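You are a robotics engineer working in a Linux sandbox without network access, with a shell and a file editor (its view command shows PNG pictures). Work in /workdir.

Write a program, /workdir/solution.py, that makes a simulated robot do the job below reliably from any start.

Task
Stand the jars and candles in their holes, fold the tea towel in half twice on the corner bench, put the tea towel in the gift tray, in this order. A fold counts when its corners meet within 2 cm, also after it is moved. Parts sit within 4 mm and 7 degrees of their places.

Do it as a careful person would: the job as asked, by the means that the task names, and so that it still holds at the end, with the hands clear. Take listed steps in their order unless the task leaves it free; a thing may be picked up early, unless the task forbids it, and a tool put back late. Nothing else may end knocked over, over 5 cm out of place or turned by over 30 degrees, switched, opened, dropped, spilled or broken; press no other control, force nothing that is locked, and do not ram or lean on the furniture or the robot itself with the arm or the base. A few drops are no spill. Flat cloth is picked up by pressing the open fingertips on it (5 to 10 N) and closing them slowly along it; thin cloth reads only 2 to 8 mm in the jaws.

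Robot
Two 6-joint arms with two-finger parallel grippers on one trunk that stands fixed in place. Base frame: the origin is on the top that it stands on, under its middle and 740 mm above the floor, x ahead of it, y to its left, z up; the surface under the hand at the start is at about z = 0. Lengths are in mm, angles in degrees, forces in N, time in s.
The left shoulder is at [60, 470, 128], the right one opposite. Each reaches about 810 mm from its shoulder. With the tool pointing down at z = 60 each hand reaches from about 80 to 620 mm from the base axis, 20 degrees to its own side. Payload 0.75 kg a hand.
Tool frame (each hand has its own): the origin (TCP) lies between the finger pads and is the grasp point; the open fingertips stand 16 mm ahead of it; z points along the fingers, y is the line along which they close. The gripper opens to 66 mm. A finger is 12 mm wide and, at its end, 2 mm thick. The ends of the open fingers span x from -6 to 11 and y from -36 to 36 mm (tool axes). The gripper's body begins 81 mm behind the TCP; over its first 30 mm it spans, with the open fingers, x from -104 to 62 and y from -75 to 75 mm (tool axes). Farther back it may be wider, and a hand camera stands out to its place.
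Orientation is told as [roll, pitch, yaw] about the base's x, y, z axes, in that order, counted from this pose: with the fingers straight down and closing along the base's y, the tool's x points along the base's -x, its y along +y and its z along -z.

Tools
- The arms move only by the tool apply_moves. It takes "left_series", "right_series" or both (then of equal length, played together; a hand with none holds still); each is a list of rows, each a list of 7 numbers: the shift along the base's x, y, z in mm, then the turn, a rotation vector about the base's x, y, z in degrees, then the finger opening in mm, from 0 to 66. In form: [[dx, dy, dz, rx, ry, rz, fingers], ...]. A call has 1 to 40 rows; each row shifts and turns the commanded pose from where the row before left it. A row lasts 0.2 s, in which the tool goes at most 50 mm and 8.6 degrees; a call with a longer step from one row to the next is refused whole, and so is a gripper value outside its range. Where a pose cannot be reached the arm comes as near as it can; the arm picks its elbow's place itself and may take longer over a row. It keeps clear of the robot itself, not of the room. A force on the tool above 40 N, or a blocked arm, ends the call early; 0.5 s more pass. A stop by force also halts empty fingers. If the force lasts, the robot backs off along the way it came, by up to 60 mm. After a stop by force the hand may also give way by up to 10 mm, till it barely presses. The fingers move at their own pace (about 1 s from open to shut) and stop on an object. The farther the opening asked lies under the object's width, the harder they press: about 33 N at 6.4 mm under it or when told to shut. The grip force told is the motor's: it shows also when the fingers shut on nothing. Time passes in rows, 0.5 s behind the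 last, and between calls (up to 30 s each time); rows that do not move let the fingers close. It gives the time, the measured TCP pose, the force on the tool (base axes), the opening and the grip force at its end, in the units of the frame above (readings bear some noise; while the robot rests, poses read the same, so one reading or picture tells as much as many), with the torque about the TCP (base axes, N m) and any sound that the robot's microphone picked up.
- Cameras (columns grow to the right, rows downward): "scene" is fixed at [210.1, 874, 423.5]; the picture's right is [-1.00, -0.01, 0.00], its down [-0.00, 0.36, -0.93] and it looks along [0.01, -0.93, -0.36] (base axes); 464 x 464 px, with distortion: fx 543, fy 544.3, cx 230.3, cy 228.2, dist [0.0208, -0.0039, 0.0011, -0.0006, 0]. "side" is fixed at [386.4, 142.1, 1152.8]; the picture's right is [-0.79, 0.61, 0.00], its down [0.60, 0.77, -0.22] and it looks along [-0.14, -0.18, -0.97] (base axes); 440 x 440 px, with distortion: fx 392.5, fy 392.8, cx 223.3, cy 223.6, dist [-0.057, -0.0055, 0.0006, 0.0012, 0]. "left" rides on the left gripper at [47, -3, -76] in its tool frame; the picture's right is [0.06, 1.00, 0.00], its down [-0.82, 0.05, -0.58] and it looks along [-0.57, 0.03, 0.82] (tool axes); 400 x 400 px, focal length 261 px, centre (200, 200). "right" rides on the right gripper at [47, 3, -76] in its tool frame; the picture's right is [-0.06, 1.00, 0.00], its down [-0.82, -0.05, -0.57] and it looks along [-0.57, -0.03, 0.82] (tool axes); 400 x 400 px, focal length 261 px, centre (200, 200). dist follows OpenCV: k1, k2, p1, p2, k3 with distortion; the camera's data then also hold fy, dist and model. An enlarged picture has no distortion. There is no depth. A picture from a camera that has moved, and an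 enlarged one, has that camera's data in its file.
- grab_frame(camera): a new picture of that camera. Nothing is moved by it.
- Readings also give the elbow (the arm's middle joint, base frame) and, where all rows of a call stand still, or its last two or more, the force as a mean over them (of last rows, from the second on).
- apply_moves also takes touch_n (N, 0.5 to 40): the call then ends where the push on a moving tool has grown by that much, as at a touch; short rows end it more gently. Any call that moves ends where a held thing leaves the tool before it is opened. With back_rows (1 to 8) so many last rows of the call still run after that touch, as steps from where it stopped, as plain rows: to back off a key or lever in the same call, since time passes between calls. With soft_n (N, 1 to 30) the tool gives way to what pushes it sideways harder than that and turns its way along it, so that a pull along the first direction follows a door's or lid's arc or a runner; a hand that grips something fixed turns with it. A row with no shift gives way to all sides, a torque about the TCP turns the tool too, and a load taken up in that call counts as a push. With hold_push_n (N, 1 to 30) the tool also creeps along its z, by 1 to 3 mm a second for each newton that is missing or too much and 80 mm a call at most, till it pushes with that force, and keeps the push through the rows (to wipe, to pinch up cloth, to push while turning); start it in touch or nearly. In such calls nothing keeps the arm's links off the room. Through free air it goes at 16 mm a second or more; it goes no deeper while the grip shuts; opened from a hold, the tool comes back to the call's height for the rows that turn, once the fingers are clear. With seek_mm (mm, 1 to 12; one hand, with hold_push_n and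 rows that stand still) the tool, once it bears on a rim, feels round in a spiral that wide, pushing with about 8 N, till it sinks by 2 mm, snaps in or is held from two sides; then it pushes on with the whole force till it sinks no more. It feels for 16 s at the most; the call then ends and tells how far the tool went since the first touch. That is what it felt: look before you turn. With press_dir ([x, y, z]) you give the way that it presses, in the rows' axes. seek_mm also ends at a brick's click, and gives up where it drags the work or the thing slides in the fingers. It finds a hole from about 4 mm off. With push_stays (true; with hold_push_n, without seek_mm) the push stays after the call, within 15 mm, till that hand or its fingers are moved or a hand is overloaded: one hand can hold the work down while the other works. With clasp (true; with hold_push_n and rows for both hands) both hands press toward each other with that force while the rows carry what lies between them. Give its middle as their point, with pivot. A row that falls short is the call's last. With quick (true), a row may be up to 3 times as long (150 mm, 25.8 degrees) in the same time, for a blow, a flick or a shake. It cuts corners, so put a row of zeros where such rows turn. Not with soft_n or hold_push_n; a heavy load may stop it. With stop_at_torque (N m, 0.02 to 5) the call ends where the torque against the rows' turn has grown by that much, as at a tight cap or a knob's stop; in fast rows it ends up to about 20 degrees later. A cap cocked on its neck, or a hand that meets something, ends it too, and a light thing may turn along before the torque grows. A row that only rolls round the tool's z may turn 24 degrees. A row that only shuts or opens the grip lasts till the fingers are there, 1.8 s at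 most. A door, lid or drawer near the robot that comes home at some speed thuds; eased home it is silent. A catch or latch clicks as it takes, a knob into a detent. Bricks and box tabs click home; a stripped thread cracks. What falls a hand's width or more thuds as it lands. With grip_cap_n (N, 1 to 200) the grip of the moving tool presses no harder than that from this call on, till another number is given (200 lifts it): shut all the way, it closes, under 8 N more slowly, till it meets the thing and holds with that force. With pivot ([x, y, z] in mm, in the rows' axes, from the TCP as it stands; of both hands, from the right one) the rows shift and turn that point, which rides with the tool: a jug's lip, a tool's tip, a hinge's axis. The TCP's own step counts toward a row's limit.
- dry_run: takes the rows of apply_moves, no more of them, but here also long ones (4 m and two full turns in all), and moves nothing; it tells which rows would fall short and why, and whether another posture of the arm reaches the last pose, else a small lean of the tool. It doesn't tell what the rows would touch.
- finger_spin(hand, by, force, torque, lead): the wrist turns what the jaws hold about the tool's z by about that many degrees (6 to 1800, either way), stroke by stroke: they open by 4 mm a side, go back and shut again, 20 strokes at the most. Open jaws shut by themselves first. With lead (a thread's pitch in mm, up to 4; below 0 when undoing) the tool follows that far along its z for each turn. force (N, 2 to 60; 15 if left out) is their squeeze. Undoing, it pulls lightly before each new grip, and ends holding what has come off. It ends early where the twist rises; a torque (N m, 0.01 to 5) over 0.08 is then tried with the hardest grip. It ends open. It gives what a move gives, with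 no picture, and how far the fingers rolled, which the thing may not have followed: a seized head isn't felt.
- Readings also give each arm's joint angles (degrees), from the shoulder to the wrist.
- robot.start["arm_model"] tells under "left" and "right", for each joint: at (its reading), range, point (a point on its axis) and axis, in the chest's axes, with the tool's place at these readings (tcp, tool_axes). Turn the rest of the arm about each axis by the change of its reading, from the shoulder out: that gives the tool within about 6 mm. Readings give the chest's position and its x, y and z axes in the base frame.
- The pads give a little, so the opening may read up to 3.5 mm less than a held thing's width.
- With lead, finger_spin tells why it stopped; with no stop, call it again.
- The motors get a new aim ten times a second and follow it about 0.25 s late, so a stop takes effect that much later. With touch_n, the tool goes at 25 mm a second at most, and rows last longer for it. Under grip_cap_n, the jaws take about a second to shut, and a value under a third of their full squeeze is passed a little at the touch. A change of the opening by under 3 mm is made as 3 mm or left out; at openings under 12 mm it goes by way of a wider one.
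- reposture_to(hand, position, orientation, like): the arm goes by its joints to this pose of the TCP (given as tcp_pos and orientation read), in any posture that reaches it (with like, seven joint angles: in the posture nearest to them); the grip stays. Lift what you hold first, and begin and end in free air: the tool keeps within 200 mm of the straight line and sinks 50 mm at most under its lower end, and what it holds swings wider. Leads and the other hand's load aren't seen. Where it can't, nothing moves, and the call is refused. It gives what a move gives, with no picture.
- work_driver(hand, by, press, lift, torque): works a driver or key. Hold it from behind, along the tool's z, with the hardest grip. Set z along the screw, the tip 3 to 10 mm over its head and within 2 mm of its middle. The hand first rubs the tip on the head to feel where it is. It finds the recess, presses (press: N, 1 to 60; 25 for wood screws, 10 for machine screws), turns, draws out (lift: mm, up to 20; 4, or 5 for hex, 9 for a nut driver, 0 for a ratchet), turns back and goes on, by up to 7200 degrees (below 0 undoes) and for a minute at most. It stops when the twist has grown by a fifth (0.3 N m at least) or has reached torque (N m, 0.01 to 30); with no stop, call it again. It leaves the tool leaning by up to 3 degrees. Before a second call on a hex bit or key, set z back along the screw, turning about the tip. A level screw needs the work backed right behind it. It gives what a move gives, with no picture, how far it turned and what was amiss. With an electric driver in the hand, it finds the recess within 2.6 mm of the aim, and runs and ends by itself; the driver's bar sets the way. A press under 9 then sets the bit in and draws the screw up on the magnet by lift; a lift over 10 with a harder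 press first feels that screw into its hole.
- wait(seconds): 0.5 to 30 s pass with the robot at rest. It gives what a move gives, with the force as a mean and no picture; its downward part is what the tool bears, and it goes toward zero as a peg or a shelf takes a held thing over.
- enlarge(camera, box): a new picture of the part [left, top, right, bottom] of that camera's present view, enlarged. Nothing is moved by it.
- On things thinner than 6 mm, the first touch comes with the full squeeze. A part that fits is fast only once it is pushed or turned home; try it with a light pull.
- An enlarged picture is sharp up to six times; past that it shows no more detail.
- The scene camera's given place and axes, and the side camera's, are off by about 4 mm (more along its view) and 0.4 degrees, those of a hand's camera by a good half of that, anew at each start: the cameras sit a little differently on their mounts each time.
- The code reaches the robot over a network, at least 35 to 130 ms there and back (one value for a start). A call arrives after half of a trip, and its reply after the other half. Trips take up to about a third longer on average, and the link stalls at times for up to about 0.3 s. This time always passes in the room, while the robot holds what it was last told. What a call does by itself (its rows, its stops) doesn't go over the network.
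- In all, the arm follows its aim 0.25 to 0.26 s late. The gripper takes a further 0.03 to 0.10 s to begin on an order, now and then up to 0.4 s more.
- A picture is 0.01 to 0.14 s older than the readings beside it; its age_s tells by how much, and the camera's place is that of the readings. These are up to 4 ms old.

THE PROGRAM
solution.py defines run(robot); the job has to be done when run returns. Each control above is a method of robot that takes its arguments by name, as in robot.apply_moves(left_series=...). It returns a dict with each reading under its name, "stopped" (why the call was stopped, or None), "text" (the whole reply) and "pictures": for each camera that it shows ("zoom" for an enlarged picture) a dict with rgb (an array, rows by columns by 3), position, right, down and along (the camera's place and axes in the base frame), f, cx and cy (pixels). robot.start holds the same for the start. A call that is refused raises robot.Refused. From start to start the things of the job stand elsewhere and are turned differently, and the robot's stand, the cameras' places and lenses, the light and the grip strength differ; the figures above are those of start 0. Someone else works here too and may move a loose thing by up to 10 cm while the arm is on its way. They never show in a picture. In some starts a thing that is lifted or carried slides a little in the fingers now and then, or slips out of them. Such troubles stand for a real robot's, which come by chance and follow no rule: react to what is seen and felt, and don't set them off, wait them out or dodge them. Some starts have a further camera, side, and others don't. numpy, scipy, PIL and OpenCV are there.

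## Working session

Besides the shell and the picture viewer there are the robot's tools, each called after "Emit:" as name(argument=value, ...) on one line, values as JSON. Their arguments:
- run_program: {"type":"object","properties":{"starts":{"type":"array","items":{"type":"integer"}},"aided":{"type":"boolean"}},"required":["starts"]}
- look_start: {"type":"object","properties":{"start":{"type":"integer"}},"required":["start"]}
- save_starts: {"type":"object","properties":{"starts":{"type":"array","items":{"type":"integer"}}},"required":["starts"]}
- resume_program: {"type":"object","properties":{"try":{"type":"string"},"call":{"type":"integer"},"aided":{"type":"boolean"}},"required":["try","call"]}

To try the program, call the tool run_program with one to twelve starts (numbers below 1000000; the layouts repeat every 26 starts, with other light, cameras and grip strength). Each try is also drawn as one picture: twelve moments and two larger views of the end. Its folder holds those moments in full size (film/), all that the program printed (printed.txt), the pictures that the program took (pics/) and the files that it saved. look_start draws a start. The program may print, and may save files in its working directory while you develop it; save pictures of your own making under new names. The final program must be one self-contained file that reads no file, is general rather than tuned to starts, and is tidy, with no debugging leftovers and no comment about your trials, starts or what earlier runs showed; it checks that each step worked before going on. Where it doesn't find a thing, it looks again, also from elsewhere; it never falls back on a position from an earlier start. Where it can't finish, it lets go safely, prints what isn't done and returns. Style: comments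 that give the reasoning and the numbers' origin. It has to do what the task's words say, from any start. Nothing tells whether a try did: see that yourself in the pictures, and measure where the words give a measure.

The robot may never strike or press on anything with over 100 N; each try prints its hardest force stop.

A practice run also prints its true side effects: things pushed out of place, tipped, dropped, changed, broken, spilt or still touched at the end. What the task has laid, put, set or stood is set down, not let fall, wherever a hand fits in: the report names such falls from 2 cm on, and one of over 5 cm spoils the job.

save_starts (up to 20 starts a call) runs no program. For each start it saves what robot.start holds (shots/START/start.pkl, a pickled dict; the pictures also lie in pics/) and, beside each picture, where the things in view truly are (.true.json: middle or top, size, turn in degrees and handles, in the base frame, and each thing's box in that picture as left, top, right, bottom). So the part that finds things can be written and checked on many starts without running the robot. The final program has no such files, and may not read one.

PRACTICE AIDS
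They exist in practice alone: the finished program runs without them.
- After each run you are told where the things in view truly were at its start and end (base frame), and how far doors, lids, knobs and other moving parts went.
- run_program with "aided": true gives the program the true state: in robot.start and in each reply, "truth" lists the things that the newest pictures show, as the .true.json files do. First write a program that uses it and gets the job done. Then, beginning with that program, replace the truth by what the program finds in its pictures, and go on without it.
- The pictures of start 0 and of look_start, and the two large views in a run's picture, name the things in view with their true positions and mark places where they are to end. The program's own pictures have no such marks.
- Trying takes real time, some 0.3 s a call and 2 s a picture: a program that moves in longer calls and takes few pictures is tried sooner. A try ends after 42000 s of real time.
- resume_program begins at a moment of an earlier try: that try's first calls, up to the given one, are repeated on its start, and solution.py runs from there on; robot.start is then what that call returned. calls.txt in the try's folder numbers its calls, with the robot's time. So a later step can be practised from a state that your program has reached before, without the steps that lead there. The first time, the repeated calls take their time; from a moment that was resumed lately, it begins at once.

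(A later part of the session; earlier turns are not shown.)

```bash
cd /workdir; cat exp/common.py exp/i2.py exp/f6.py; cat dev/looks.py dev/build.py; cat dev/t62.py
```

```text
def setup(robot,cal=None):
    global SPY,S,b,e,L,R
    S=SPY=Spy(robot); b=Body(S); L,R=b.arm[LEFT],b.arm[RIGHT]
    if cal is None:
        e=Eyes(b); survey_arms(b,e); save_cal(); return
    st=pickle.load(open('/workdir/shots/0/start.pkl','rb'))
    e=Eyes.__new__(Eyes); e.body,e.robot=b,S; e.survey=Survey(b); _f=type('F',(),{'start':st}); e.room=Eyes(Body(_f)).room
    e.mount,e.tint,e.survey.covariance,tp,terms=pickle.load(open(f'/workdir/runs/{cal}/cal.pkl','rb'))[:5]
    e.survey.tray=Tray(tp); S.start=dict(S.start); S.start['pictures']={h:st['pictures'][h] for h in HANDS}
    for h in HANDS: b.arm[h].bias.terms=terms[h]
    save_cal()
def save_cal():
    pickle.dump((e.mount,e.tint,e.survey.covariance,e.tray.pose,{h:b.arm[h].bias.terms for h in HANDS}),open(f'cal.pkl','wb'))
def best_grip(hand,p,close_dir,sgns=(90,-90)):
    best=None
    for sgn in sgns:
        for lean in range(-40,41,5):
            yaw=close_dir+sgn; A=tool_axes(yaw,lean); q=vec(p[:2],0)-16*A[:,2]
            m=min(joint_margin(hand,q,A),joint_margin(hand,q+60*UP,A))
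            sc=min(m,4)*20-abs(lean)-abs(joints(hand,q,A)[5])*.05
            if best is None or sc>best[0]: best=(sc,A,m,yaw,lean)
    return best[1]
TIP=vec(3.7,0,16)
def tip(h):
    p,A=b.arm[h].pose; return p+A@TIP
def at_tip(p,A,z=0): return vec(p[:2],z)-A@TIP,A
def xpinch(goals,op=50,push=8,steps=16,hover=45,z=0,lift=30,height=100,press=4):
    hs=list(goals)
    b.travel({h:at_tip(p,A,z+hover) for h,(p,A) in goals.items()},opening=op,height=height)
    b.follow({h:[at_tip(p,A,z+16)] for h,(p,A) in goals.items()},speed=100,rest=1)
    b.follow({h:[at_tip(p,A,z-1)] for h,(p,A) in goals.items()},speed=40,rest=1)
    for h in hs:
        a=b.arm[h]; t1=tip(h); roll=lambda:np.degrees(a.axes[2,1]); r0=roll()
        b.fingers([h],[op]*press,hold_push_n=push); t0=tip(h); r1=roll()
        st=b.fingers([h],list(np.linspace(op,0,steps+1)[1:]),hold_push_n=push)
        if st: b.fingers([h],[0,0])
        m='pinch %s aim %s down %s press %s shut %s roll %.1f %.1f %.1f'%(h[0],goals[h][0][:2],t1,t0,tip(h),r0,r1,roll()); print(m,a.opening,a.grip,st and 'stop')
    if lift:
        b.shift({h:(0,0,lift+20) for h in hs},rows=3); print('  lifted',[(int(tip(h)[2]),b.arm[h].opening,b.arm[h].grip) for h in hs])
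def carry(h,p,yaw,lean=0):
    # tip at p; tilts outward as little as the reach needs
    out=heading(p-SHOULDER[h])
    for t in range(0,91,3):
        A=turn(-t*toward(out+90))@tool_axes(yaw,lean); q=p-A@TIP
        if joint_margin(h,q,A)>3: return q,A
    print('unreachable',h,p); return q,A
def pair(keys,y0,hw,yaw=0):
    return {h:[carry(h,vec(x,y0+SIDE[h]*hw,z),yaw,lean) for x,z,lean in keys] for h in HANDS}
def stretch(limit=4,n=12):
    for i in range(n):
        b.shift({LEFT:(0,3,0),RIGHT:(0,-3,0)},rows=1); t=(R.force[1]-L.force[1])/2
        if t>5+limit: break
    print('stretch %.0f tension %.1f'%(norm(tip(LEFT)-tip(RIGHT)),t),L.opening,R.opening); return norm(tip(LEFT)-tip(RIGHT))
OFF=vec(-2,2,0)
def keep(pic):
    pickle.dump(dict(hand=pic.hand,lens=(pic.lens.place,pic.lens.axes,pic.lens.focal,pic.lens.centre),tool=pic.tool,opening=b.arm[pic.hand].opening,tint=pic.tint,truth=S.truth),open(f'k{S.np:03d}.pkl','wb')); return pic
_look=Eyes.look
Eyes.look=lambda self,*a,**k: keep(_look(self,*a,**k))
def view(h,eye,target,roll=0,**k):
    b.travel({h:view_pose(h,vec(eye),vec(target),roll)},opening=66); return e.look(h,**k)
def stripe_y(pic,x,near):
    plan=Plan((x-20,near-35),(x+20,near+35),1.0); red=plan.draw(pic.lens,(pic.yellow<-.4)&pic.free,2).mean(1)
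    return (red*plan.xy[:,0,1]).sum()/red.sum()
def jaws(h):
    return keep(e.picture(h,S.enlarge(camera=h,box=[130,70,270,210])['pictures']['zoom']))
def snap(at=(300,50,0),half=260,park=True,msg=''):
    if park: b.travel({h:(vec(250,SIDE[h]*400,280),tool_axes(0)) for h in HANDS},opening=66,height=100)
    S.zoomat('side',at,half); return S.towel(msg)
def down(goals,op,hover=45,z=0,height=100):
    b.travel({h:at_tip(p,A,z+hover) for h,(p,A) in goals.items()},opening=op,height=height)
    b.follow({h:[at_tip(p,A,z+16)] for h,(p,A) in goals.items()},speed=100,rest=1)
    b.follow({h:[at_tip(p,A,z-1)] for h,(p,A) in goals.items()},speed=40,rest=1,bearing=True)
def up(hs,by=60):
    b.shift({h:(0,0,by+20) for h in hs},rows=4)
def wipe(h,p,by,A,op=40,push=6,step=8):
    down({h:(p,A)},op); b.fingers([h],[op]*3,hold_push_n=push); t0=tip(h)
    st=b.shift({h:by},rows=int(norm(by)/step)+1,hold_push_n=push); print('wipe',t0,tip(h),b.arm[h].force,st); up([h])
def pinch2(goals,op=44,push=8,steps=16,lift=30):
    hs=list(goals); down(goals,op)
    b.fingers(hs,[op]*4,hold_push_n=push); t0={h:tip(h) for h in hs}
    st=b.fingers(hs,list(np.linspace(op,0,steps+1)[1:]),hold_push_n=push)
    if st: b.fingers(hs,[0,0])
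    t1={h:tip(h) for h in hs}
    b.shift({h:(0,0,lift+20) for h in hs},rows=3)
    for h in hs: print('pinch',h[0],'aim',goals[h][0][:2],'press',t0[h],'shut',t1[h],'up',tip(h),b.arm[h].opening,st and 'stop')
def unpinch(hs,op=44,push=5,steps=10):
    b.fingers(hs,[0]*3,hold_push_n=push)
    b.fingers(hs,list(np.linspace(0,op,steps+1)[1:])+[op],hold_push_n=push); print('unpinch',[tip(h) for h in hs]); up(hs)
def inset(C,i,u,v):
    # point u along the long edge and v along the short edge from corner i
    return vec((C[i]+u*unit(C[i^1]-C[i])+v*unit(C[3-i]-C[i]))[:2],0)-OFF
def duo(mid,angle,hw,lean,roll=0):
    # hands either side of mid; angle = direction in which the closing line points (0: along x); roll tips the fingers that way
    out={}
    for h in HANDS:
        A=turn(-roll*toward(angle+90))@tool_axes(angle-90*SIDE[h],lean); p=vec(mid)+SIDE[h]*hw*toward(angle+90); out[h]=(p-A@TIP,A)
        if joint_margin(h,*out[h])<0: print('reach',h,p,joint_margin(h,*out[h]))
    return out
def duopath(keys,hw,lean,**k):
    P=[duo(m,a,hw,lean,r) for m,a,r in keys]; return b.follow({h:[p[h] for p in P] for h in HANDS},**k)
def gaps():
    C=S.corners(); print('gaps',[int(norm(C[i]-C[j])) for i,j in((0,1),(3,2),(0,3),(1,2),(0,2),(1,3))])
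def corners(): S.grab_frame(camera='side'); return S.corners()
def pull_apart(mid,ang,half,by,push=4,op=60):
    P=duo(mid,ang,half,5); down({h:(P[h][0]+P[h][1]@TIP,P[h][1]) for h in HANDS},op,height=45); b.fingers(HANDS,[op]*2,hold_push_n=push)
    d=toward(ang+90); b.shift({h:SIDE[h]*by*d for h in HANDS},rows=int(by/5),hold_push_n=push); f=(R.force-L.force)@d/2; s=norm(tip(LEFT)-tip(RIGHT))-2*half; up(HANDS,30); return round(f,1),round(s)
def drag2(P0,P1,lean=20,push=4,op=40):
    a0=heading(P0[LEFT]-P0[RIGHT])-90; down({h:(P0[h],tool_axes(a0-90*SIDE[h],lean)) for h in HANDS},op); b.fingers(HANDS,[op]*2,hold_push_n=push)
    n=int(max(norm(P1[h]-P0[h]) for h in HANDS)/10)+1; da=wrap(heading(P1[LEFT]-P1[RIGHT])-90-a0)
    b.apply({h:[vec((P1[h]-P0[h])/n,0,0,da/n,op).tolist()]*n for h in HANDS},hold_push_n=push); up(HANDS)
def drag_axes(h,pts):
    best=None
    for yaw in range(0,360,15):
        for lean in (0,10,20,30):
            A=tool_axes(yaw,lean); m=min(joint_margin(h,*at_tip(p,A,z)) for p in pts for z in (0,60))
            sc=20*min(m-3,0)-.5*lean-.1*abs(wrap(yaw-heading(pts[0]-SHOULDER[h])))
            if best is None or sc>best[0]: best=(sc,A)
    return best[1]
def drags(D,push=4,op=0,step=14):
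    # D: hand -> list of points
    A={h:drag_axes(h,D[h]) for h in D}; hs=list(D)
    for h in hs: down({h:(D[h][0],A[h])},op,height=130)
    b.fingers(hs,[op]*2,hold_push_n=push)
    for k in range(1,len(D[hs[0]])):
        d={h:vec((D[h][k]-tip(h))[:2],0) for h in hs}; st=b.shift(d,rows=int(max(norm(v) for v in d.values())/step)+1,hold_push_n=push)
    print('drag',[(tip(h),b.arm[h].force) for h in hs],st); up(hs,80)
CLOSE=[40,36,32,28,24,20,16,12,0]
def ridge(P,lean=15,op=44,push=8):
    a=heading(P[LEFT]-P[RIGHT])-90; down({h:(P[h],tool_axes(a-90*SIDE[h],lean)) for h in HANDS},op); b.fingers(HANDS,[op]*3,hold_push_n=push)
    st=b.fingers(HANDS,[o for o in range(op-4,11,-4)]+[0],hold_push_n=push)
    if st: b.fingers(HANDS,[0,0])
    print('ridge',L.opening,R.opening,st and st[:20]); return (P[LEFT]+P[RIGHT])/2,a,norm(P[LEFT]-P[RIGHT])/2
def duo2(mid,angle,hw,roll=0,least=15):
    for lean in range(least,80,3):
        out={}
        for h in HANDS:
            A=turn(-roll*toward(angle+90))@tool_axes(angle-90*SIDE[h],lean); p=vec(mid)+SIDE[h]*hw*toward(angle+90); out[h]=(p-A@TIP,A)
        if min(joint_margin(h,*out[h]) for h in HANDS)>2: return out
    print('reach',mid); return out
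def duogo(keys,hw,least=15,**k):
    P=[duo2(m,a,hw,r,least) for m,a,r in keys]; return b.follow({h:[p[h] for p in P] for h in HANDS},**k)
def slide(h,anchor,out,op0=28,op1=16,push=6,dz=2.0):
    # anchor finger at `anchor`, the other one op0 further in (against `out`)
    A=best_grip(h,anchor,heading(out)); mid=anchor-out*(op0/2+1)-OFF; C=corners(); ax=np.cross(UP,out); tilt=lambda o:np.degrees(dz/(o+2))
    down({h:(mid,turn(ax*tilt(op0))@A)},op0,height=50,z=2); b.fingers([h],[op0]*3,hold_push_n=push)
    ops=list(range(op0-4,op1-1,-4))
    st=b.apply({h:[vec(out*2,ax*(tilt(o)-tilt(o+4)),o).tolist() for o in ops]+[[0]*6+[op1]]},hold_push_n=push)
    b.move(h,b.arm[h].place+40*UP); C2=corners()
    print('slide',h[0],dz,push,op0,op1,'out',int(heading(out)),'moved',np.round((C2-C)@out),st or ''); gaps()
def flat(v): return vec(v[:2],0)
def align1(dzs,push=6,tol=6):
    for dz in dzs:
        C=corners(); opts=[]
        for t,u,t2,u2,h in ((0,1,3,2,LEFT),(3,2,0,1,RIGHT)):
            side=unit(flat(C[u]-C[u2])); free=np.cross(side,UP)*SIDE[h]
            opts+=[((C[u]-C[t])@n,h,flat(C[u]),n,o) for n,o in ((side,free),(free,side))]
        g,h,c,n,o=max(opts,key=lambda x:x[0])
        if g<tol: break
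        st=int(np.clip(4*round((g-2)/4),4,12)); slide(h,c-30*o-n*max(3,g-16),n,16+st,16,push,dz)
def hold(mid,ang,hw,who,roll=0):
    # who: hand -> (end +-1 along ang, yaw flip, lean); roll about the line, fingers tipped toward ang+90; each hand rolls as reach needs
    out={}
    for h,(end,flip,lean) in who.items():
        p=vec(mid)+end*hw*toward(ang)
        for dr in sorted(range(-60,61,3),key=abs):
            A=turn((roll+dr)*toward(ang))@tool_axes(ang+flip,lean); out[h]=(p-A@TIP,A)
            if joint_margin(h,*out[h])>2: break
        if dr: print('roll',h[0],roll+dr,end=' ')
    c=clearance(out)
    if c<15: print('clear',int(c),end=' ')
    return out
def holdgo(keys,hw,who,**k):
    P=[hold(m,a,hw,who,r) for m,a,r in keys]; return b.follow({h:[p[h] for p in P] for h in who},**k)
def ridge2(mid,ang,hw,who,op=44,push=8,z=2):
    P=hold(vec(mid[:2],z+60),ang,hw,who)
    b.travel({h:(P[h][0]+vec(0,SIDE[h]*130,40),P[h][1]) for h in HANDS},opening=op,height=100); b.follow({h:[P[h]] for h in HANDS})
    holdgo([(vec(mid[:2],z+16),ang,0)],hw,who,speed=100); holdgo([(vec(mid[:2],z-1),ang,0)],hw,who,speed=40,bearing=True)
    b.fingers(HANDS,[op]*3,hold_push_n=push); st=b.fingers(HANDS,[o for o in range(op-4,11,-4)]+[0],hold_push_n=push)
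    if st: b.fingers(HANDS,[0,0])
    print('ridge',L.opening,R.opening,st and st[:20])
def fold2(ye=75,bias=3,x=None):
    C=corners(); l,r=flat(C[0]+C[1])/2,flat(C[2]+C[3])/2; n=unit(l-r); d=np.cross(n,UP); hw=72; who={LEFT:(1,0,2),RIGHT:(-1,0,23)}
    mid=(l+r)/2-OFF-(22+hw)*d+bias*n; a=heading(d); ridge2(mid,a,hw,who); x=x or mid[0]
    holdgo([(mid+50*UP,a,0),((x,mid[1],110),0,0),((x,ye,155),0,0),((x,ye+15,155),0,0)],hw,who,speed=100,rest=4); S.towel()
    holdgo([((x,ye+s,z),0,r) for s,z,r in ((24,123,0),(0,100,0),(-52,55,0),(-90,27,5),(-113,16,10))],hw,who,speed=80,rest=2)
    b.fingers(HANDS,[28]); b.follow({h:[(b.arm[h].place+vec(0,-10,60),b.arm[h].axes)] for h in HANDS},speed=100)
    b.follow({h:[(b.arm[h].place+vec(0,SIDE[h]*150,60),b.arm[h].axes)] for h in HANDS})
def trial(h,p,close,op,push,lean=0,yaw=None,still=0,step=4,lift=20,cam='scene'):
    # one pinch; still=+-1: the finger on that side of `close` stays put
    yaw=close-90*SIDE[h] if yaw is None else yaw; A=tool_axes(yaw,lean); down({h:(flat(p)-OFF,A)},op,z=2,height=70)
    b.fingers([h],[op]*3,hold_push_n=push); ops=[op]+list(range(op-step,11,-step))+[0]
    st=b.apply({h:[vec(still*toward(close)*(o0-o)/2,0,0,0,o).tolist() for o0,o in zip(ops,ops[1:])]},hold_push_n=push)
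    if st: b.fingers([h],[0,0])
    o=b.arm[h].opening; b.move(h,b.arm[h].place+lift*UP); print('trial',h[0],'op',op,'push',push,'lean',lean,'still',still,'->',o,b.arm[h].opening,st and st[:15])
    S.zoomat(cam,tip(h),60); b.move(h,b.arm[h].place-(lift-6)*UP); b.fingers([h],[40]); b.move(h,b.arm[h].place+50*UP)
def scoop_pose(h,p,into,elev,op,sign=None):
    # lower fingertip's outer edge at p, fingers pointing along `into` and down by elev
    best=None
    for s in ((1,-1) if sign is None else (sign,)):
        z=np.cos(np.radians(elev))*into-np.sin(np.radians(elev))*UP; x=s*np.cross(UP,into); y=np.cross(z,x); A=np.c_[x,y,z]
        q=vec(p)-A@vec(TIP[0],-np.sign(y[2])*(op/2+2),16); m=joint_margin(h,q,A)
        if best is None or m>best[0]: best=(m,q,A)
    if best[0]<0: print('scoop reach',best[0])
    return best[1:]
def scoop(h,edge,into,elev=45,op=24,depth=22,push=3,anchor=None,lift=45,cam='scene',back=12):
    p=flat(edge)-OFF-back*into; P=lambda z:scoop_pose(h,p+z*UP,into,elev,op); hs=[h]
    if anchor is not None:
        o=OTHER[h]; down({o:(flat(anchor),drag_axes(o,[anchor]))},0,z=2); b.fingers([o],[0]*3,hold_push_n=4)
    b.travel({h:P(40)},opening=op,height=80); b.follow({h:[P(12)]},speed=100); b.follow({h:[P(-1)]},speed=40,bearing=True)
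    b.fingers([h],[op]*3,hold_push_n=push,press_dir=[0,0,-1]); t0=tip(h)
    b.shift({h:(back+depth)*into},rows=8,hold_push_n=push,press_dir=[0,0,-1]); t1=tip(h); S.zoomat(cam,p+20*into,60)
    # shut about the lower finger
    y=b.arm[h].axes[:,1]; y=y*np.sign(y[2]); b.apply({h:[vec(-y*op/4,0,0,0,op/2).tolist(),vec(-y*op/4+3*UP,0,0,0,0).tolist(),[0]*7]},bearing=True)
    o1=b.arm[h].opening
    if anchor is not None: up([OTHER[h]],40)
    b.move(h,b.arm[h].place+lift*UP); print('scoop',elev,'push',push,t0,t1,'->',o1,b.arm[h].opening); S.zoomat(cam,tip(h),60)
    b.move(h,b.arm[h].place-(lift-8)*UP); b.fingers([h],[30]); b.move(h,b.arm[h].place-40*into+10*UP); b.move(h,b.arm[h].place+50*UP)
def sweep2(edge,ang,hw,who,into,op=40,ins=22,push=6,dz=1.5):
    # both hands: outer finger sweeps the edge up against the inner one. edge = middle point on the edge
    mid=flat(edge)-OFF+into*(ins-op/2); r=np.degrees(dz/op)*np.sign(into@toward(ang+90))
    P=hold(mid+60*UP,ang,hw,who); b.travel({h:(P[h][0]+vec(0,SIDE[h]*130,40),P[h][1]) for h in who},opening=op,height=100); b.follow({h:[P[h]] for h in who})
    holdgo([(mid+18*UP,ang,r)],hw,who,speed=100); holdgo([(mid+1*UP,ang,r)],hw,who,speed=40,bearing=True)
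    hs=list(who); b.fingers(hs,[op]*3,hold_push_n=push); ops=[op]+list(range(op-4,11,-4))+[0]
    st=b.apply({h:[vec(into*(o0-o)/2,0,0,0,o).tolist() for o0,o in zip(ops,ops[1:])] for h in hs},hold_push_n=push)
    if st: b.fingers(hs,[0,0])
    print('sweep',[(b.arm[h].opening,tip(h)) for h in hs],st and st[:20])
def hold1(h,p,trav,roll,yaw,lean=0):
    for dr in sorted(range(-60,61,3),key=abs):
        A=turn((roll+dr)*np.cross(UP,trav))@tool_axes(yaw,lean); out=(vec(p)-A@TIP,A)
        if joint_margin(h,*out)>2: break
    if dr: print('roll',roll+dr,end=' ')
    return out
def sweep1(h,edge,into,op=40,ins=22,push=6,dz=1.5,z=1):
    mid=flat(edge)-OFF+into*(ins-op/2); r=-np.degrees(dz/op); yaw=max((heading(into)+90,heading(into)-90),key=lambda y:joint_margin(h,mid,tool_axes(y))-.01*abs(wrap(y-heading(mid-SHOULDER[h]))))
    b.travel({h:hold1(h,mid+60*UP,into,r,yaw)},opening=op,height=100); b.follow({h:[hold1(h,mid+18*UP,into,r,yaw)]},speed=100); b.follow({h:[hold1(h,mid+z*UP,into,r,yaw)]},speed=40,bearing=True)
    b.fingers([h],[op]*3,hold_push_n=push); ops=[op]+list(range(op-4,11,-4))+[0]
    st=b.apply({h:[vec(into*(o0-o)/2,0,0,0,o).tolist() for o0,o in zip(ops,ops[1:])]},hold_push_n=push)
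    if st: b.fingers([h],[0,0])
    print('sweep',b.arm[h].opening,tip(h),st and st[:20]); return yaw
def spade(head,elev,spin):
    # fingers point toward `head`, down by elev; spin 0: tool x level, to the left of head
    f=toward(head); z=np.cos(np.radians(elev))*f-np.sin(np.radians(elev))*UP; x=np.cross(UP,f); return turn(z*spin)@np.c_[x,np.cross(z,x),z]
def flap(p0,p1,d,along=19,depth=8,op=44,over=0,z=None):
    h=LEFT; n0=np.cross(d,UP); hd=heading(-d); A=spade(hd,45,0); low=vec(TIP[0],-np.sign(A[2,1])*(op/2+2),16)
    g=p0-OFF+along*n0-depth*d; P=lambda back,zz:(g+back*d+zz*UP-A@low,A)
    b.travel({h:P(55,50)},opening=op,height=100); b.follow({h:[P(55,12)]},speed=100); b.follow({h:[P(55,-1)]},speed=40,bearing=True)
    b.fingers([h],[op]*2,hold_push_n=2,press_dir=[0,0,-1]); b.shift({h:flat(P(0,0)[0]-b.arm[h].place)},rows=8,hold_push_n=2,press_dir=[0,0,-1]); z(g)
    y=A[:,1]*np.sign(A[2,1]); b.follow({h:[(g+5*UP-A@low,A)]},speed=60,rest=0)
    b.apply({h:[vec(-y*op/8,0,0,0,op*k/4).tolist() for k in (3,2,1,0)]+[[0]*7]}); print('scoop',b.arm[h].opening,tip(h)); z(g)
    c=corners()[1]; ct=b.arm[h].axes.T@(c-OFF-b.arm[h].place); print('corner in tool',ct); ct=vec(TIP[0]-along,0,8)
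    n=unit(p1-p0); m=(p0+p1)/2-OFF; r=norm(p1-p0)/2; path=[]
    sg=np.sign(np.cross(A[:,2],-A[:,0])[2])
    for t in np.linspace(0,1,9)[1:]:
        B=spade(hd+59*t,45,sg*180*t); q=m+(-np.cos(np.pi*t)*r+over*t)*n+(.95*r*np.sin(np.pi*t)+12+8*t)*UP; path.append((q-B@ct,B))
        if joint_margin(h,*path[-1])<0: print('margin',t,joints(h,*path[-1]))
    b.follow({h:path[:4]},speed=100); z(m+50*UP); b.follow({h:path[4:]},speed=100); z(m+50*UP); S.towel()
    b.fingers([h],[24]); B=path[-1][1]; f=unit(flat(B[:,2])); b.follow({h:[(b.arm[h].place-35*f+8*UP,B),(b.arm[h].place-45*f+70*UP,B)]},speed=60); z(m+50*UP)
def flap2(p0,p1,K0,d,u=25,depth=18,op=30,over=0,z=None,h=LEFT,zs=-1):
    n0=np.cross(d,UP); s=unit(K0-p0); f=np.cross(UP,s); h0=heading(f); h1=heading(n0); g=p0-OFF+u*s
    side=min((90,-90),key=lambda k:abs(wrap((h0+h1)/2+k-heading(g-SHOULDER[h]))))
    up45=(f+UP)/2**.5; P=lambda a,zz,o=op:hold1(h,g+a*f+zz*UP+up45*(o/2+2),f,-45,h0+side)
    b.travel({h:P(-15,50)},opening=op,height=100); b.follow({h:[P(-15,zs+13)]},speed=100); b.follow({h:[P(-15,zs)]},speed=40,bearing=True)
    b.fingers([h],[op]*2,hold_push_n=2,press_dir=[0,0,-1]); b.shift({h:flat(P(depth,0)[0]-b.arm[h].place)},rows=6,hold_push_n=2,press_dir=[0,0,-1]); z(g)
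    b.follow({h:[P(depth,zs+4)]},speed=60,rest=0,bearing=True)
    b.apply({h:[vec(-up45*op/6,0,0,0,op*k/3).tolist() for k in (2,1,0)]+[[0]*7]},bearing=True); print('scoop',b.arm[h].opening,tip(h)); z(g)
    a=flat(tip(h)); e_=p1-OFF-u*d+(over-depth)*n0; m=(a+e_)/2; r=(e_-a)/2; path=[]
    for t in np.linspace(0,1,9)[1:]:
        hd=h0+wrap(h1-h0)*t; path.append(hold1(h,m-np.cos(np.pi*t)*r+(.9*norm(r)*np.sin(np.pi*t)+5+9*t)*UP,toward(hd),-45+75*t,hd+side))
    b.follow({h:path[:4]},speed=100); z(m+50*UP); b.follow({h:path[4:]},speed=100); z(m+50*UP); S.towel()
    b.fingers([h],[24]); B=path[-1][1]; b.follow({h:[hold1(h,e_+25*n0+16*UP,n0,20,h1+side),hold1(h,e_+35*n0+70*UP,n0,0,h1+side)]},speed=60); z(m+50*UP)
def page(p0,p1,K0,d,u=25,op=50,z=None,h=LEFT,zt=24,elev=45):
    s=unit(K0-p0); f=np.cross(UP,s); n=unit(p1-p0); hd=heading(f+n); g=p0-OFF+u*s; f=toward(hd)
    side=min((90,-90),key=lambda k:abs(wrap(hd+k-heading(g-SHOULDER[h]))))
    def P(q,zz,el=elev):
        upv=np.sin(np.radians(el))*f+np.cos(np.radians(el))*UP; return hold1(h,q+zz*UP+upv*(op/2+2),f,el-90,hd+side)
    b.travel({h:P(g-15*f,50)},opening=op,height=100); b.follow({h:[P(g-15*f,12)]},speed=100); b.follow({h:[P(g-15*f,1)]},speed=40,bearing=True)
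    a=p0-OFF; L_=norm(p1-p0)
    b.follow({h:[P(g+10*f,1),P(a+40*n,zt+6),P(a+65*n,zt+6)]},speed=60,bearing=True); z(g+30*n)
    for k,zz in ((.55,zt),(.7,zt-3),(.85,zt-6),(1.12,zt-8)):
        b.follow({h:[P(a+k*L_*n,zz)]},speed=70); z((p0+p1)/2+20*UP)
    b.move(h,b.arm[h].place+60*UP)
def both_views(x0,y0):
    b.travel({h:looking_at(h,vec(x0-60,y0+SIDE[h]*130,380),vec(x0+60,y0+SIDE[h]*70,0),180-15*SIDE[h]) for h in HANDS},opening=66,height=150)
    return [e.look(h) for h in HANDS]
def rail(h,p,d,roll,lean,op=0,flip=False):
    # fingertip (the lower one if op) at p; d: along the fold line, to the left; roll<0: fingers point toward the far side
    A=turn(roll*d)@tool_axes(heading(d)+(180 if (h==LEFT)!=flip else 0),-lean if flip else lean); lo=-np.sign(A[2,1]) if op else 0
    out=(vec(p)-A@vec(3.7,lo*(op/2+1),16),A)
    if joint_margin(h,*out)<-4: print('reach',h[0],p,joints(h,*out))
    return out
def startno(): return int(os.getcwd().split('start')[-1])
def top(at,h=LEFT,z=400,tag='top',half=None):
    S.tag=tag; at=flat(at); b.park([OTHER[h]],opening=66); b.travel({h:view_pose(h,at+vec(-50,40*SIDE[h],z),at,0)},opening=66); p=e.look(h) if half is None else e.look(h,at,half); S.tag=''; return p
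def tc(): return S.corners()
def press_axes(h,pts,close):
    # closing line along each heading in `close`, one per point
    best=None
    for flip in (90,-90):
        for lean in range(-30,31,10):
            As=[tool_axes(c+flip,lean) for c in close]; m=min(joint_margin(h,*at_tip(p,A,z)) for p,A in zip(pts,As) for z in (0,60))
            sc=20*min(m-3,0)-.5*abs(lean)-.1*abs(wrap(close[0]+flip-heading(pts[0]-SHOULDER[h])))
            if best is None or sc>best[0]: best=(sc,As)
    return best[1]
def run(robot):
    setup(robot,'010_start2')
    C=corners(); near,far=flat(C[0]),flat(C[3]); n=unit(far-near); d=np.cross(UP,n); c=near-OFF; K=c-195*d; W=norm(far-near)
    z=lambda p=c-60*d+170*n:(S.zoomat('side',p+30*UP,170),S.zoomat('scene',p+30*UP,130))
    b.park([LEFT],opening=60)
    sweep2(K+OFF+9*d,heading(d),0,{RIGHT:(-1,0,15)},n)
    PR=rail(RIGHT,K+17*d+26*n+38*UP,d,15,30); b.follow({RIGHT:[PR]},speed=80)
    Lp=lambda s,i,zz,op=50,r=-55:rail(LEFT,K+s*d+i*n+zz*UP,d,r,25,op)
    print('clear',clearance({LEFT:Lp(52,30,3),RIGHT:PR}))
    b.travel({LEFT:Lp(100,-25,50)},opening=50,height=100); b.follow({LEFT:[Lp(52,-15,14)]}); b.settle({LEFT:Lp(52,-15,3)},speed=60)
    b.follow({LEFT:[Lp(52,30,3)]},speed=60)
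    b.follow({RIGHT:[rail(RIGHT,K+9*d+20*n+20*UP,d,-10,25)],LEFT:[Lp(110,30,3)]},speed=60,rest=0)
    b.follow({LEFT:[Lp(165,28,3)]},speed=60)
    for op,r in ((40,-53),(30,-50),(20,-47),(12,-45),(0.01,-45)): b.follow({LEFT:[Lp(165,28,5,op,r)]},opening=round(op),rest=0)
    b.fingers([LEFT],[0,0]); print(L.opening,tip(LEFT)); S.towel()
    def P(th,zz=None,short=4,more=0,op=0):
        out={}
        for h,s,ins,r0,r1,lean in ((LEFT,165,28,-45,32,25+5*th/180),(RIGHT,9,20,-10,32,25+10*th/180)):
            r=W/2-ins; t=np.radians(th); roll=np.interp(th,(0,90,180),(r0,0,r1))
            out[h]=rail(h,K+s*d+(W/2-r*np.cos(t)-short*th/180+more)*n+(zz or 10+.8*r*np.sin(t))*UP,d,roll,lean,op)
        if clearance(out)<10: print('clear',th,clearance(out))
        return out
    go=lambda Ps,**k:b.follow({h:[p[h] for p in Ps] for h in HANDS},**k)
    go([P(t) for t in (20,40,60,75,90)],speed=100); z(); S.towel()
    go([P(t) for t in (105,120,135,150)],speed=100); z(); S.towel()
    go([P(165),P(180,11)],speed=60); z(); S.towel()
    go([P(180,11,op=20)],opening=20); S.towel()
    go([P(180,12,more=35,op=20),P(180,70,more=40,op=20)],speed=50); z(); S.towel(); gaps()
def stow(edge,into,length,bay,back,z,h=RIGHT,ins=30,op=30,elev=55):
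    side=min((90,-90),key=lambda k:abs(wrap(heading(into)+k-heading(edge-SHOULDER[h])+20)))
    def P(q,zz,r=0,t=back):
        for lean in (0,10,20,30,40):
            A=turn(r*np.cross(UP,t))@tool_axes(heading(t)+side,lean*np.sign(toward(heading(t)+side)@(q-SHOULDER[h]))); out=(flat(q)+zz*UP-A@TIP,A)
            if joint_margin(h,*out)>2: break
        return out
    an=edge+150*into-30*np.cross(into,UP); down({LEFT:(an,tool_axes(-60,20))},0,z=7); b.fingers([LEFT],[0]*3,hold_push_n=4)
    g=edge-OFF; upv=np.sin(np.radians(elev))*into+np.cos(np.radians(elev))*UP; Q=lambda a,zz:P(g+a*into+flat(upv)*(op/2+2),zz+upv[2]*(op/2+2),elev-90,into)
    b.travel({h:Q(-15,50)},opening=op,height=100); b.follow({h:[Q(-15,12)]},speed=100); b.follow({h:[Q(-15,-1)]},speed=40,bearing=True)
    b.fingers([h],[op]*2,hold_push_n=3,press_dir=[0,0,-1]); b.shift({h:(ins+15)*into},rows=8,hold_push_n=3,press_dir=[0,0,-1]); S.zoomat('side',tip(h),90)
    b.follow({h:[Q(ins,4)]},speed=60,rest=0,bearing=True)
    b.apply({h:[vec(-upv*op/6,0,0,0,op*k/3).tolist() for k in (2,1,0)]+[[0]*7]},bearing=True); print('scoop',R.opening,tip(h)); up([LEFT],60); b.park([LEFT]); z(tip(h))
    hang=length-ins; p=flat(tip(h))
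    b.follow({h:[P(p+15*into,35,-30,into),P(p+.5*hang*into,.8*hang,-15,into),P(p+.8*hang*into,hang+15,0,into),P(p+.8*hang*into,hang+70,0,into)]},speed=100); z(tip(h)-hang/2*UP); S.towel(); print(R.opening)
    end=flat(bay)-OFF+back*(length/2)
    b.follow({h:[P(end-15*back,hang+70)]},speed=150,rest=4); S.towel()
    for s,zz,r in ((.15,1.05,0),(.3,.85,-10),(.6,.55,-20),(.85,.25,-30),(1,.08,-30)):
        b.follow({h:[P(end-s*hang*back,6+zz*hang,r)]},speed=90)
        if s in (.3,.85): z(bay); S.towel()
    b.fingers([h],[24]); b.follow({h:[P(end-(hang+12)*back,32,-30),P(end-(hang+35)*back,90,-20)]},speed=60); z(bay); gaps(); snap(bay,190)
def run(robot):
    setup(robot,'010_start2'); n=unit(vec(1,-.12,0)); d=np.cross(UP,n); C=corners(); gaps(); z=lambda p:S.zoomat('scene',p,120)
    c=flat(C[2]+C[3])/2; stow(c-195*d-72*n,d,195,vec(262,-320,0),toward(106),z)
# looks.py RUN [mode rgb|seg] [cols] [size] [first] [last] [starts]: the LOOKs of a run
from t53 import *
import os,re
def looks(r): return [(l.split()[0],[int(v) for v in re.search(r'\[(.*?)\]',l).group(1).split(',')]) for l in open(f'/workdir/runs/{r}/notes.txt') if ' LOOK ' in l]
def mosaic(P,m,half,size):
    plan=Plan(m[:2]-half,m[:2]+half,2*half/size); im=np.zeros(plan.shape+(3,),np.uint8); best=np.zeros(plan.shape)
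    for p in P:
        o=plan.points(2)-p.lens.place; f=(plan.draw(p.lens,shrink(p.free,2),2)>.99)*p.lens.focal*abs(o[...,2])/(o**2).sum(2); im[f>best]=plan_rgb(p,plan)[f>best]; best=np.maximum(best,f)
    im=np.ascontiguousarray(im[:size,:size][::-1])
    try:
        for i,c in enumerate(towel_truth(P[-1])): q=plan.cell(c).astype(int); q=(int(q[0]),int(size-1-q[1])); cv2.circle(im,q,2,(255,0,0),1); cv2.putText(im,str(i),(q[0]+4,q[1]),0,.45,(255,0,0),1)
    except Exception: pass
    return im
if __name__=='__main__':
    a=sys.argv[1:]+[None]*8; run=a[0]; mode=a[1] or 'rgb'; cols=int(a[2] or 5); size=int(a[3] or 300); sl=slice(*[int(v) if v else None for v in (a[4] or ':').split(':')]); st=a[5] and a[5]!='all' and a[5].split(','); half=int(a[6] or 240); ims=[]
    if os.path.exists('/workdir/viz/a.png'): os.remove('/workdir/viz/a.png')
    for r in sorted(glob.glob(f'/workdir/runs/{run}*'),key=lambda r:int(r.split('start')[-1])):
        r=os.path.basename(r)
        if st and r.split('start')[-1] not in st: continue
        row=[]
        for call,ns in looks(r)[sl]:
            P=[kept(r,n) for n in ns]; c=Cloth(P); m=c.middle if c.mask.any() else vec(320,0,0)
            im=mosaic(P,m,half,size) if mode=='rgb' else cv2.resize(show(c,m,half),(size,size),interpolation=cv2.INTER_AREA)
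            cv2.putText(im,r[9:]+call,(4,14),0,.5,(0,255,255),2); row.append(im)
        ims+=row+([row[0]*0]*(-len(row)%cols) if len(row)>cols//2+1 else [])
    sheet(ims,cols)
import sys,glob
# build.py [exp.py]: concatenates src parts (+ an experiment / the dev wrapper) into solution.py
parts=sorted(glob.glob('/workdir/src/*.py'))
txt=''.join(open(p).read() for p in parts)
for a in sys.argv[1:]:
    txt+="\n\nimport sys; sys.path.insert(0,'/workdir/dev')\nfrom devlib import *\n"+open(a).read()
open('/workdir/solution.py','w').write(txt)
compile(txt,'solution.py','exec')
from looks import *
def measure(c,free):
    t=top_layer(c,-free); out=[]
    for s in (1,-1):
        end=np.median([c.reach(t.at(20,s*v),-t.u)-20 for v in range(90,126,5)])
        side=np.median([c.reach(t.at(u,s*115),s*t.v)-20 for u in range(15,50,5)])
        crease=np.median([c.reach(t.at(170,s*v),t.u)+170 for v in range(90,126,5)])
        out.append((end,side,crease))
    return t,np.round(out,1)
if __name__=='__main__':
  ims=[]
  for r in ('087_start5','087_start12'):
    call,ns=looks(r)[-1]; P=[kept(r,n) for n in ns]; C=np.array(towel_truth(P[-1]))
    for h in HANDS:
        c=Cloth(P,4,favoured=h); t,m=measure(c,toward(0)); print(r,h,len(t.own),m.tolist(),'misfit',np.abs(t.misfit).max().round(1))
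        ims.append(mosaic([p for p in P if p.hand==h],c.middle,170,500)); ims.append(cv2.resize(show(c,c.middle,170),(500,500)))
    for i in range(4): print(i,np.round([(C[i]-t.origin)@t.u,(C[i]-t.origin)@t.v,C[i][2]],1))
  sheet(ims,4,420)
```

```bash
cd /workdir/dev; python3 looks.py 088 rgb 3 480 -1: all; cd ..; grep -h "PARTS DONE\|FLAT\|fold_across" runs/088_start*/notes.txt | cut -c1-150; cat src/30_picture.py | sed -n 1,140p
```

```text
#288 t413 PARTS DONE
#338 t528 FLAT Layer(210,119,0)a4.3n13 [320. 136.   0.] 0.0
#345 t550 fold_across Layer(210,119,0)a4.3n13 -> False open 43.4 44.3
#313 t471 PARTS DONE
#347 t540 FLAT Layer(184,4,0)a-1.8n15 [320.   0.   0.] 0.0
#357 t572 fold_across Layer(184,4,0)a-1.8n15 -> True open 23.7 23.9
#269 t375 PARTS DONE
#327 t510 FLAT Layer(194,55,0)a0.5n11 [320.  60.   0.] 0.0
#337 t542 fold_across Layer(194,55,0)a0.5n11 -> True open 23.9 23.7
#275 t409 PARTS DONE
#306 t485 FLAT Layer(182,98,0)a-2.9n15 [320. 100.   0.] -6.0
#316 t517 fold_across Layer(182,98,0)a-2.9n15 -> True open 23.8 24.1
#275 t403 PARTS DONE
#325 t513 FLAT Layer(190,10,0)a2.8n15 [320.  20.   0.] 0.0
#335 t545 fold_across Layer(190,10,0)a2.8n15 -> True open 23.7 24.5


# ---------------------------------------------------------------- pictures

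def blur(image, sigma):
    return cv2.GaussianBlur(image.astype(np.float32), (0, 0), sigma)


def sample(image, pixels, outside=0.0):
    """The image's values at the (column, row) pairs in `pixels`."""
    shape = pixels.shape[:-1]
    flat = np.nan_to_num(pixels.reshape(-1, 2), nan=-9.0)
    return ndimage.map_coordinates(image, flat.T[::-1], order=1, cval=outside, output=float).reshape(shape)


def disc(radius):
    return cv2.getStructuringElement(cv2.MORPH_ELLIPSE, (2 * int(radius) + 1,) * 2)


def grow(mask, radius):
    return cv2.dilate(mask.astype(np.uint8), disc(radius)) > 0


def shrink(mask, radius):
    return cv2.erode(mask.astype(np.uint8), disc(radius)) > 0


class Lens:
    """A pinhole camera; the columns of `axes` are its right, down and along."""

    def __init__(self, place, axes, focal, centre):
        self.place, self.axes, self.focal, self.centre = place, axes, focal, centre

    def moved(self, change):
        """This camera turned about itself by change[:3] and shifted by change[3:]."""
        return Lens(self.place + change[3:], turn(change[:3]) @ self.axes, self.focal, self.centre)

    def pixels(self, points):
        seen = (points - self.place) @ self.axes
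        depth = np.where(seen[..., 2:] > 1, seen[..., 2:], np.nan)
        return self.focal * seen[..., :2] / depth + self.centre

    def rays(self, pixels):
        flat = (np.asarray(pixels, float) - self.centre) / self.focal
        return np.concatenate([flat, np.ones_like(flat[..., :1])], -1) @ self.axes.T

    def on_level(self, pixels, height):
        """Where the pixels' rays meet the level plane at that height."""
        rays = self.rays(pixels)
        return self.place + rays * (height - self.place[2]) / np.minimum(rays[..., 2:], -1e-6)


class Plan:
    """A level grid over part of the bench: x runs along its columns, y along its rows."""

    def __init__(self, low, high, step):
        self.low, self.step = vec(low[:2]), step
        self.xy = np.dstack(np.meshgrid(np.arange(low[0], high[0], step), np.arange(low[1], high[1], step)))
        self.shape = self.xy.shape[:2]

    def points(self, height):
        return np.dstack([self.xy, np.full(self.shape, float(height))])

    def draw(self, lens, image, height):
        """A picture's channel as it would look from above if all lay at that height."""
        at = np.nan_to_num(lens.pixels(self.points(height)), nan=-9.0).astype(np.float32)
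        return cv2.remap(image.astype(np.float32), at[..., 0], at[..., 1], cv2.INTER_LINEAR)

    def cell(self, points):
        return (np.asarray(points)[..., :2] - self.low) / self.step

    def place(self, cells):
        return np.asarray(cells) * self.step + self.low


# One finger's outline as the hand camera sees it, in tool axes, with the jaws shut; measured
# in pictures: its flank, its end and its inner edge. The hull encloses all of it that shows.
FINGER_OUTLINE = np.array([[11.7, 4.0, 4.0], [8.8, 0.2, 16.0], [-1.4, 0.2, 16.0], [-9.0, 2.4, -4.0]])
FINGER_HULL = np.array([[10, -0.5, 17], [-2.5, -0.5, 17], [10, 3, 17], [-33, 7, -62], [22, 4, -30],
                        [23, 25, -30], [-33, 36, -62]], float)


class Picture:
    """A hand camera's picture with its true pose and its colours told apart.

    Colours are logarithms of channel ratios, counted from the bench's own tint, so that they
    depend neither on shade nor on the camera's colour cast. Measured this way, `warmth` (red to
    blue) is -0.1 on the towel's white, 0 on the bench, 0.2 on the board and 0.7 on the tray;
    `yellow` (green to blue, less red to green) is 0 on all these, 0.5 on wax, over 0.7 on
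    lids and below -0.5 on red."""

    def __init__(self, hand, rgb, lens, tool, opening, tint=None):
        self.hand, self.lens, self.tool = hand, lens, tool
        self.rgb = rgb.astype(np.float32)
        self.free = ~self.fingers(opening)
        log = np.log(blur(self.rgb, 0.9) + 3)
        ratios = np.dstack([log[..., 0] - log[..., 1], log[..., 1] - log[..., 2]])
        self.tint = self.bench_tint(ratios) if tint is None else tint
        red, green = np.moveaxis(ratios - self.tint, -1, 0).astype(np.float32)
        self.warmth, self.yellow, self.redness = red + green, green - red, red
        self.light = blur(self.rgb[..., :2].mean(2), 0.6)

    def fingers(self, opening):
        place, axes = self.tool
        mask = np.zeros(self.rgb.shape[:2], np.uint8)
        for side in (1, -1):
            corners = (FINGER_HULL + [0, opening / 2, 0]) * [1, side, 1]
            pixels = self.lens.pixels(corners @ axes.T + place)
            cv2.fillConvexPoly(mask, cv2.convexHull(np.round(pixels).astype(np.int32)), 1)
        return mask > 0

    def bench_tint(self, ratios):
        """The commonest pale, warm tint among the pixels that fall on the bench."""
        rows, columns = np.indices(self.free.shape)
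        spots = self.lens.on_level(np.dstack([columns, rows]), 0)
        use = self.free & (self.rgb.min(2) > 45) & (abs(spots[..., 0] - 280) < 300) & (abs(spots[..., 1]) < 560)
        counts, reds, greens = np.histogram2d(*ratios[use].T, bins=110, range=[[-0.2, 0.24], [-0.1, 0.34]])
        peak = np.unravel_index(blur(counts, 4).argmax(), counts.shape)
        return vec(reds[peak[0]], greens[peak[1]]) + 0.002

    @property
    def wood(self):
        return self.free & (self.warmth > 0.38) & (abs(self.yellow - 0.04) < 0.2) & (self.light > 12)

    @property
    def bench(self):
        return self.free & (abs(self.warmth - 0.02) < 0.07) & (abs(self.yellow) < 0.1) & (self.light > 35)

    @property
    def gold(self):
        # A lid's highlight runs over the red channel's range, and so looks less warm than it is.
        warm = (self.redness > -0.12) & (self.warmth > 0.5) | (self.rgb[..., 0] > 240)
        return (self.free | (self.light > 30)) & (self.yellow > 0.28) & warm

    @property
    def goldness(self):
        """Linear in the pixel's mix, like `woodiness`: 0 on bench and wood, above 0 on wax and lids."""
        red, green, blue = np.moveaxis(blur(self.rgb, 0.6), -1, 0)
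        excess = green - np.sqrt(red * blue) * np.exp((self.tint[1] - self.tint[0]) / 2)
        return np.clip(excess, 0, 25) * ((self.redness > -0.2) | (red > 240))
```

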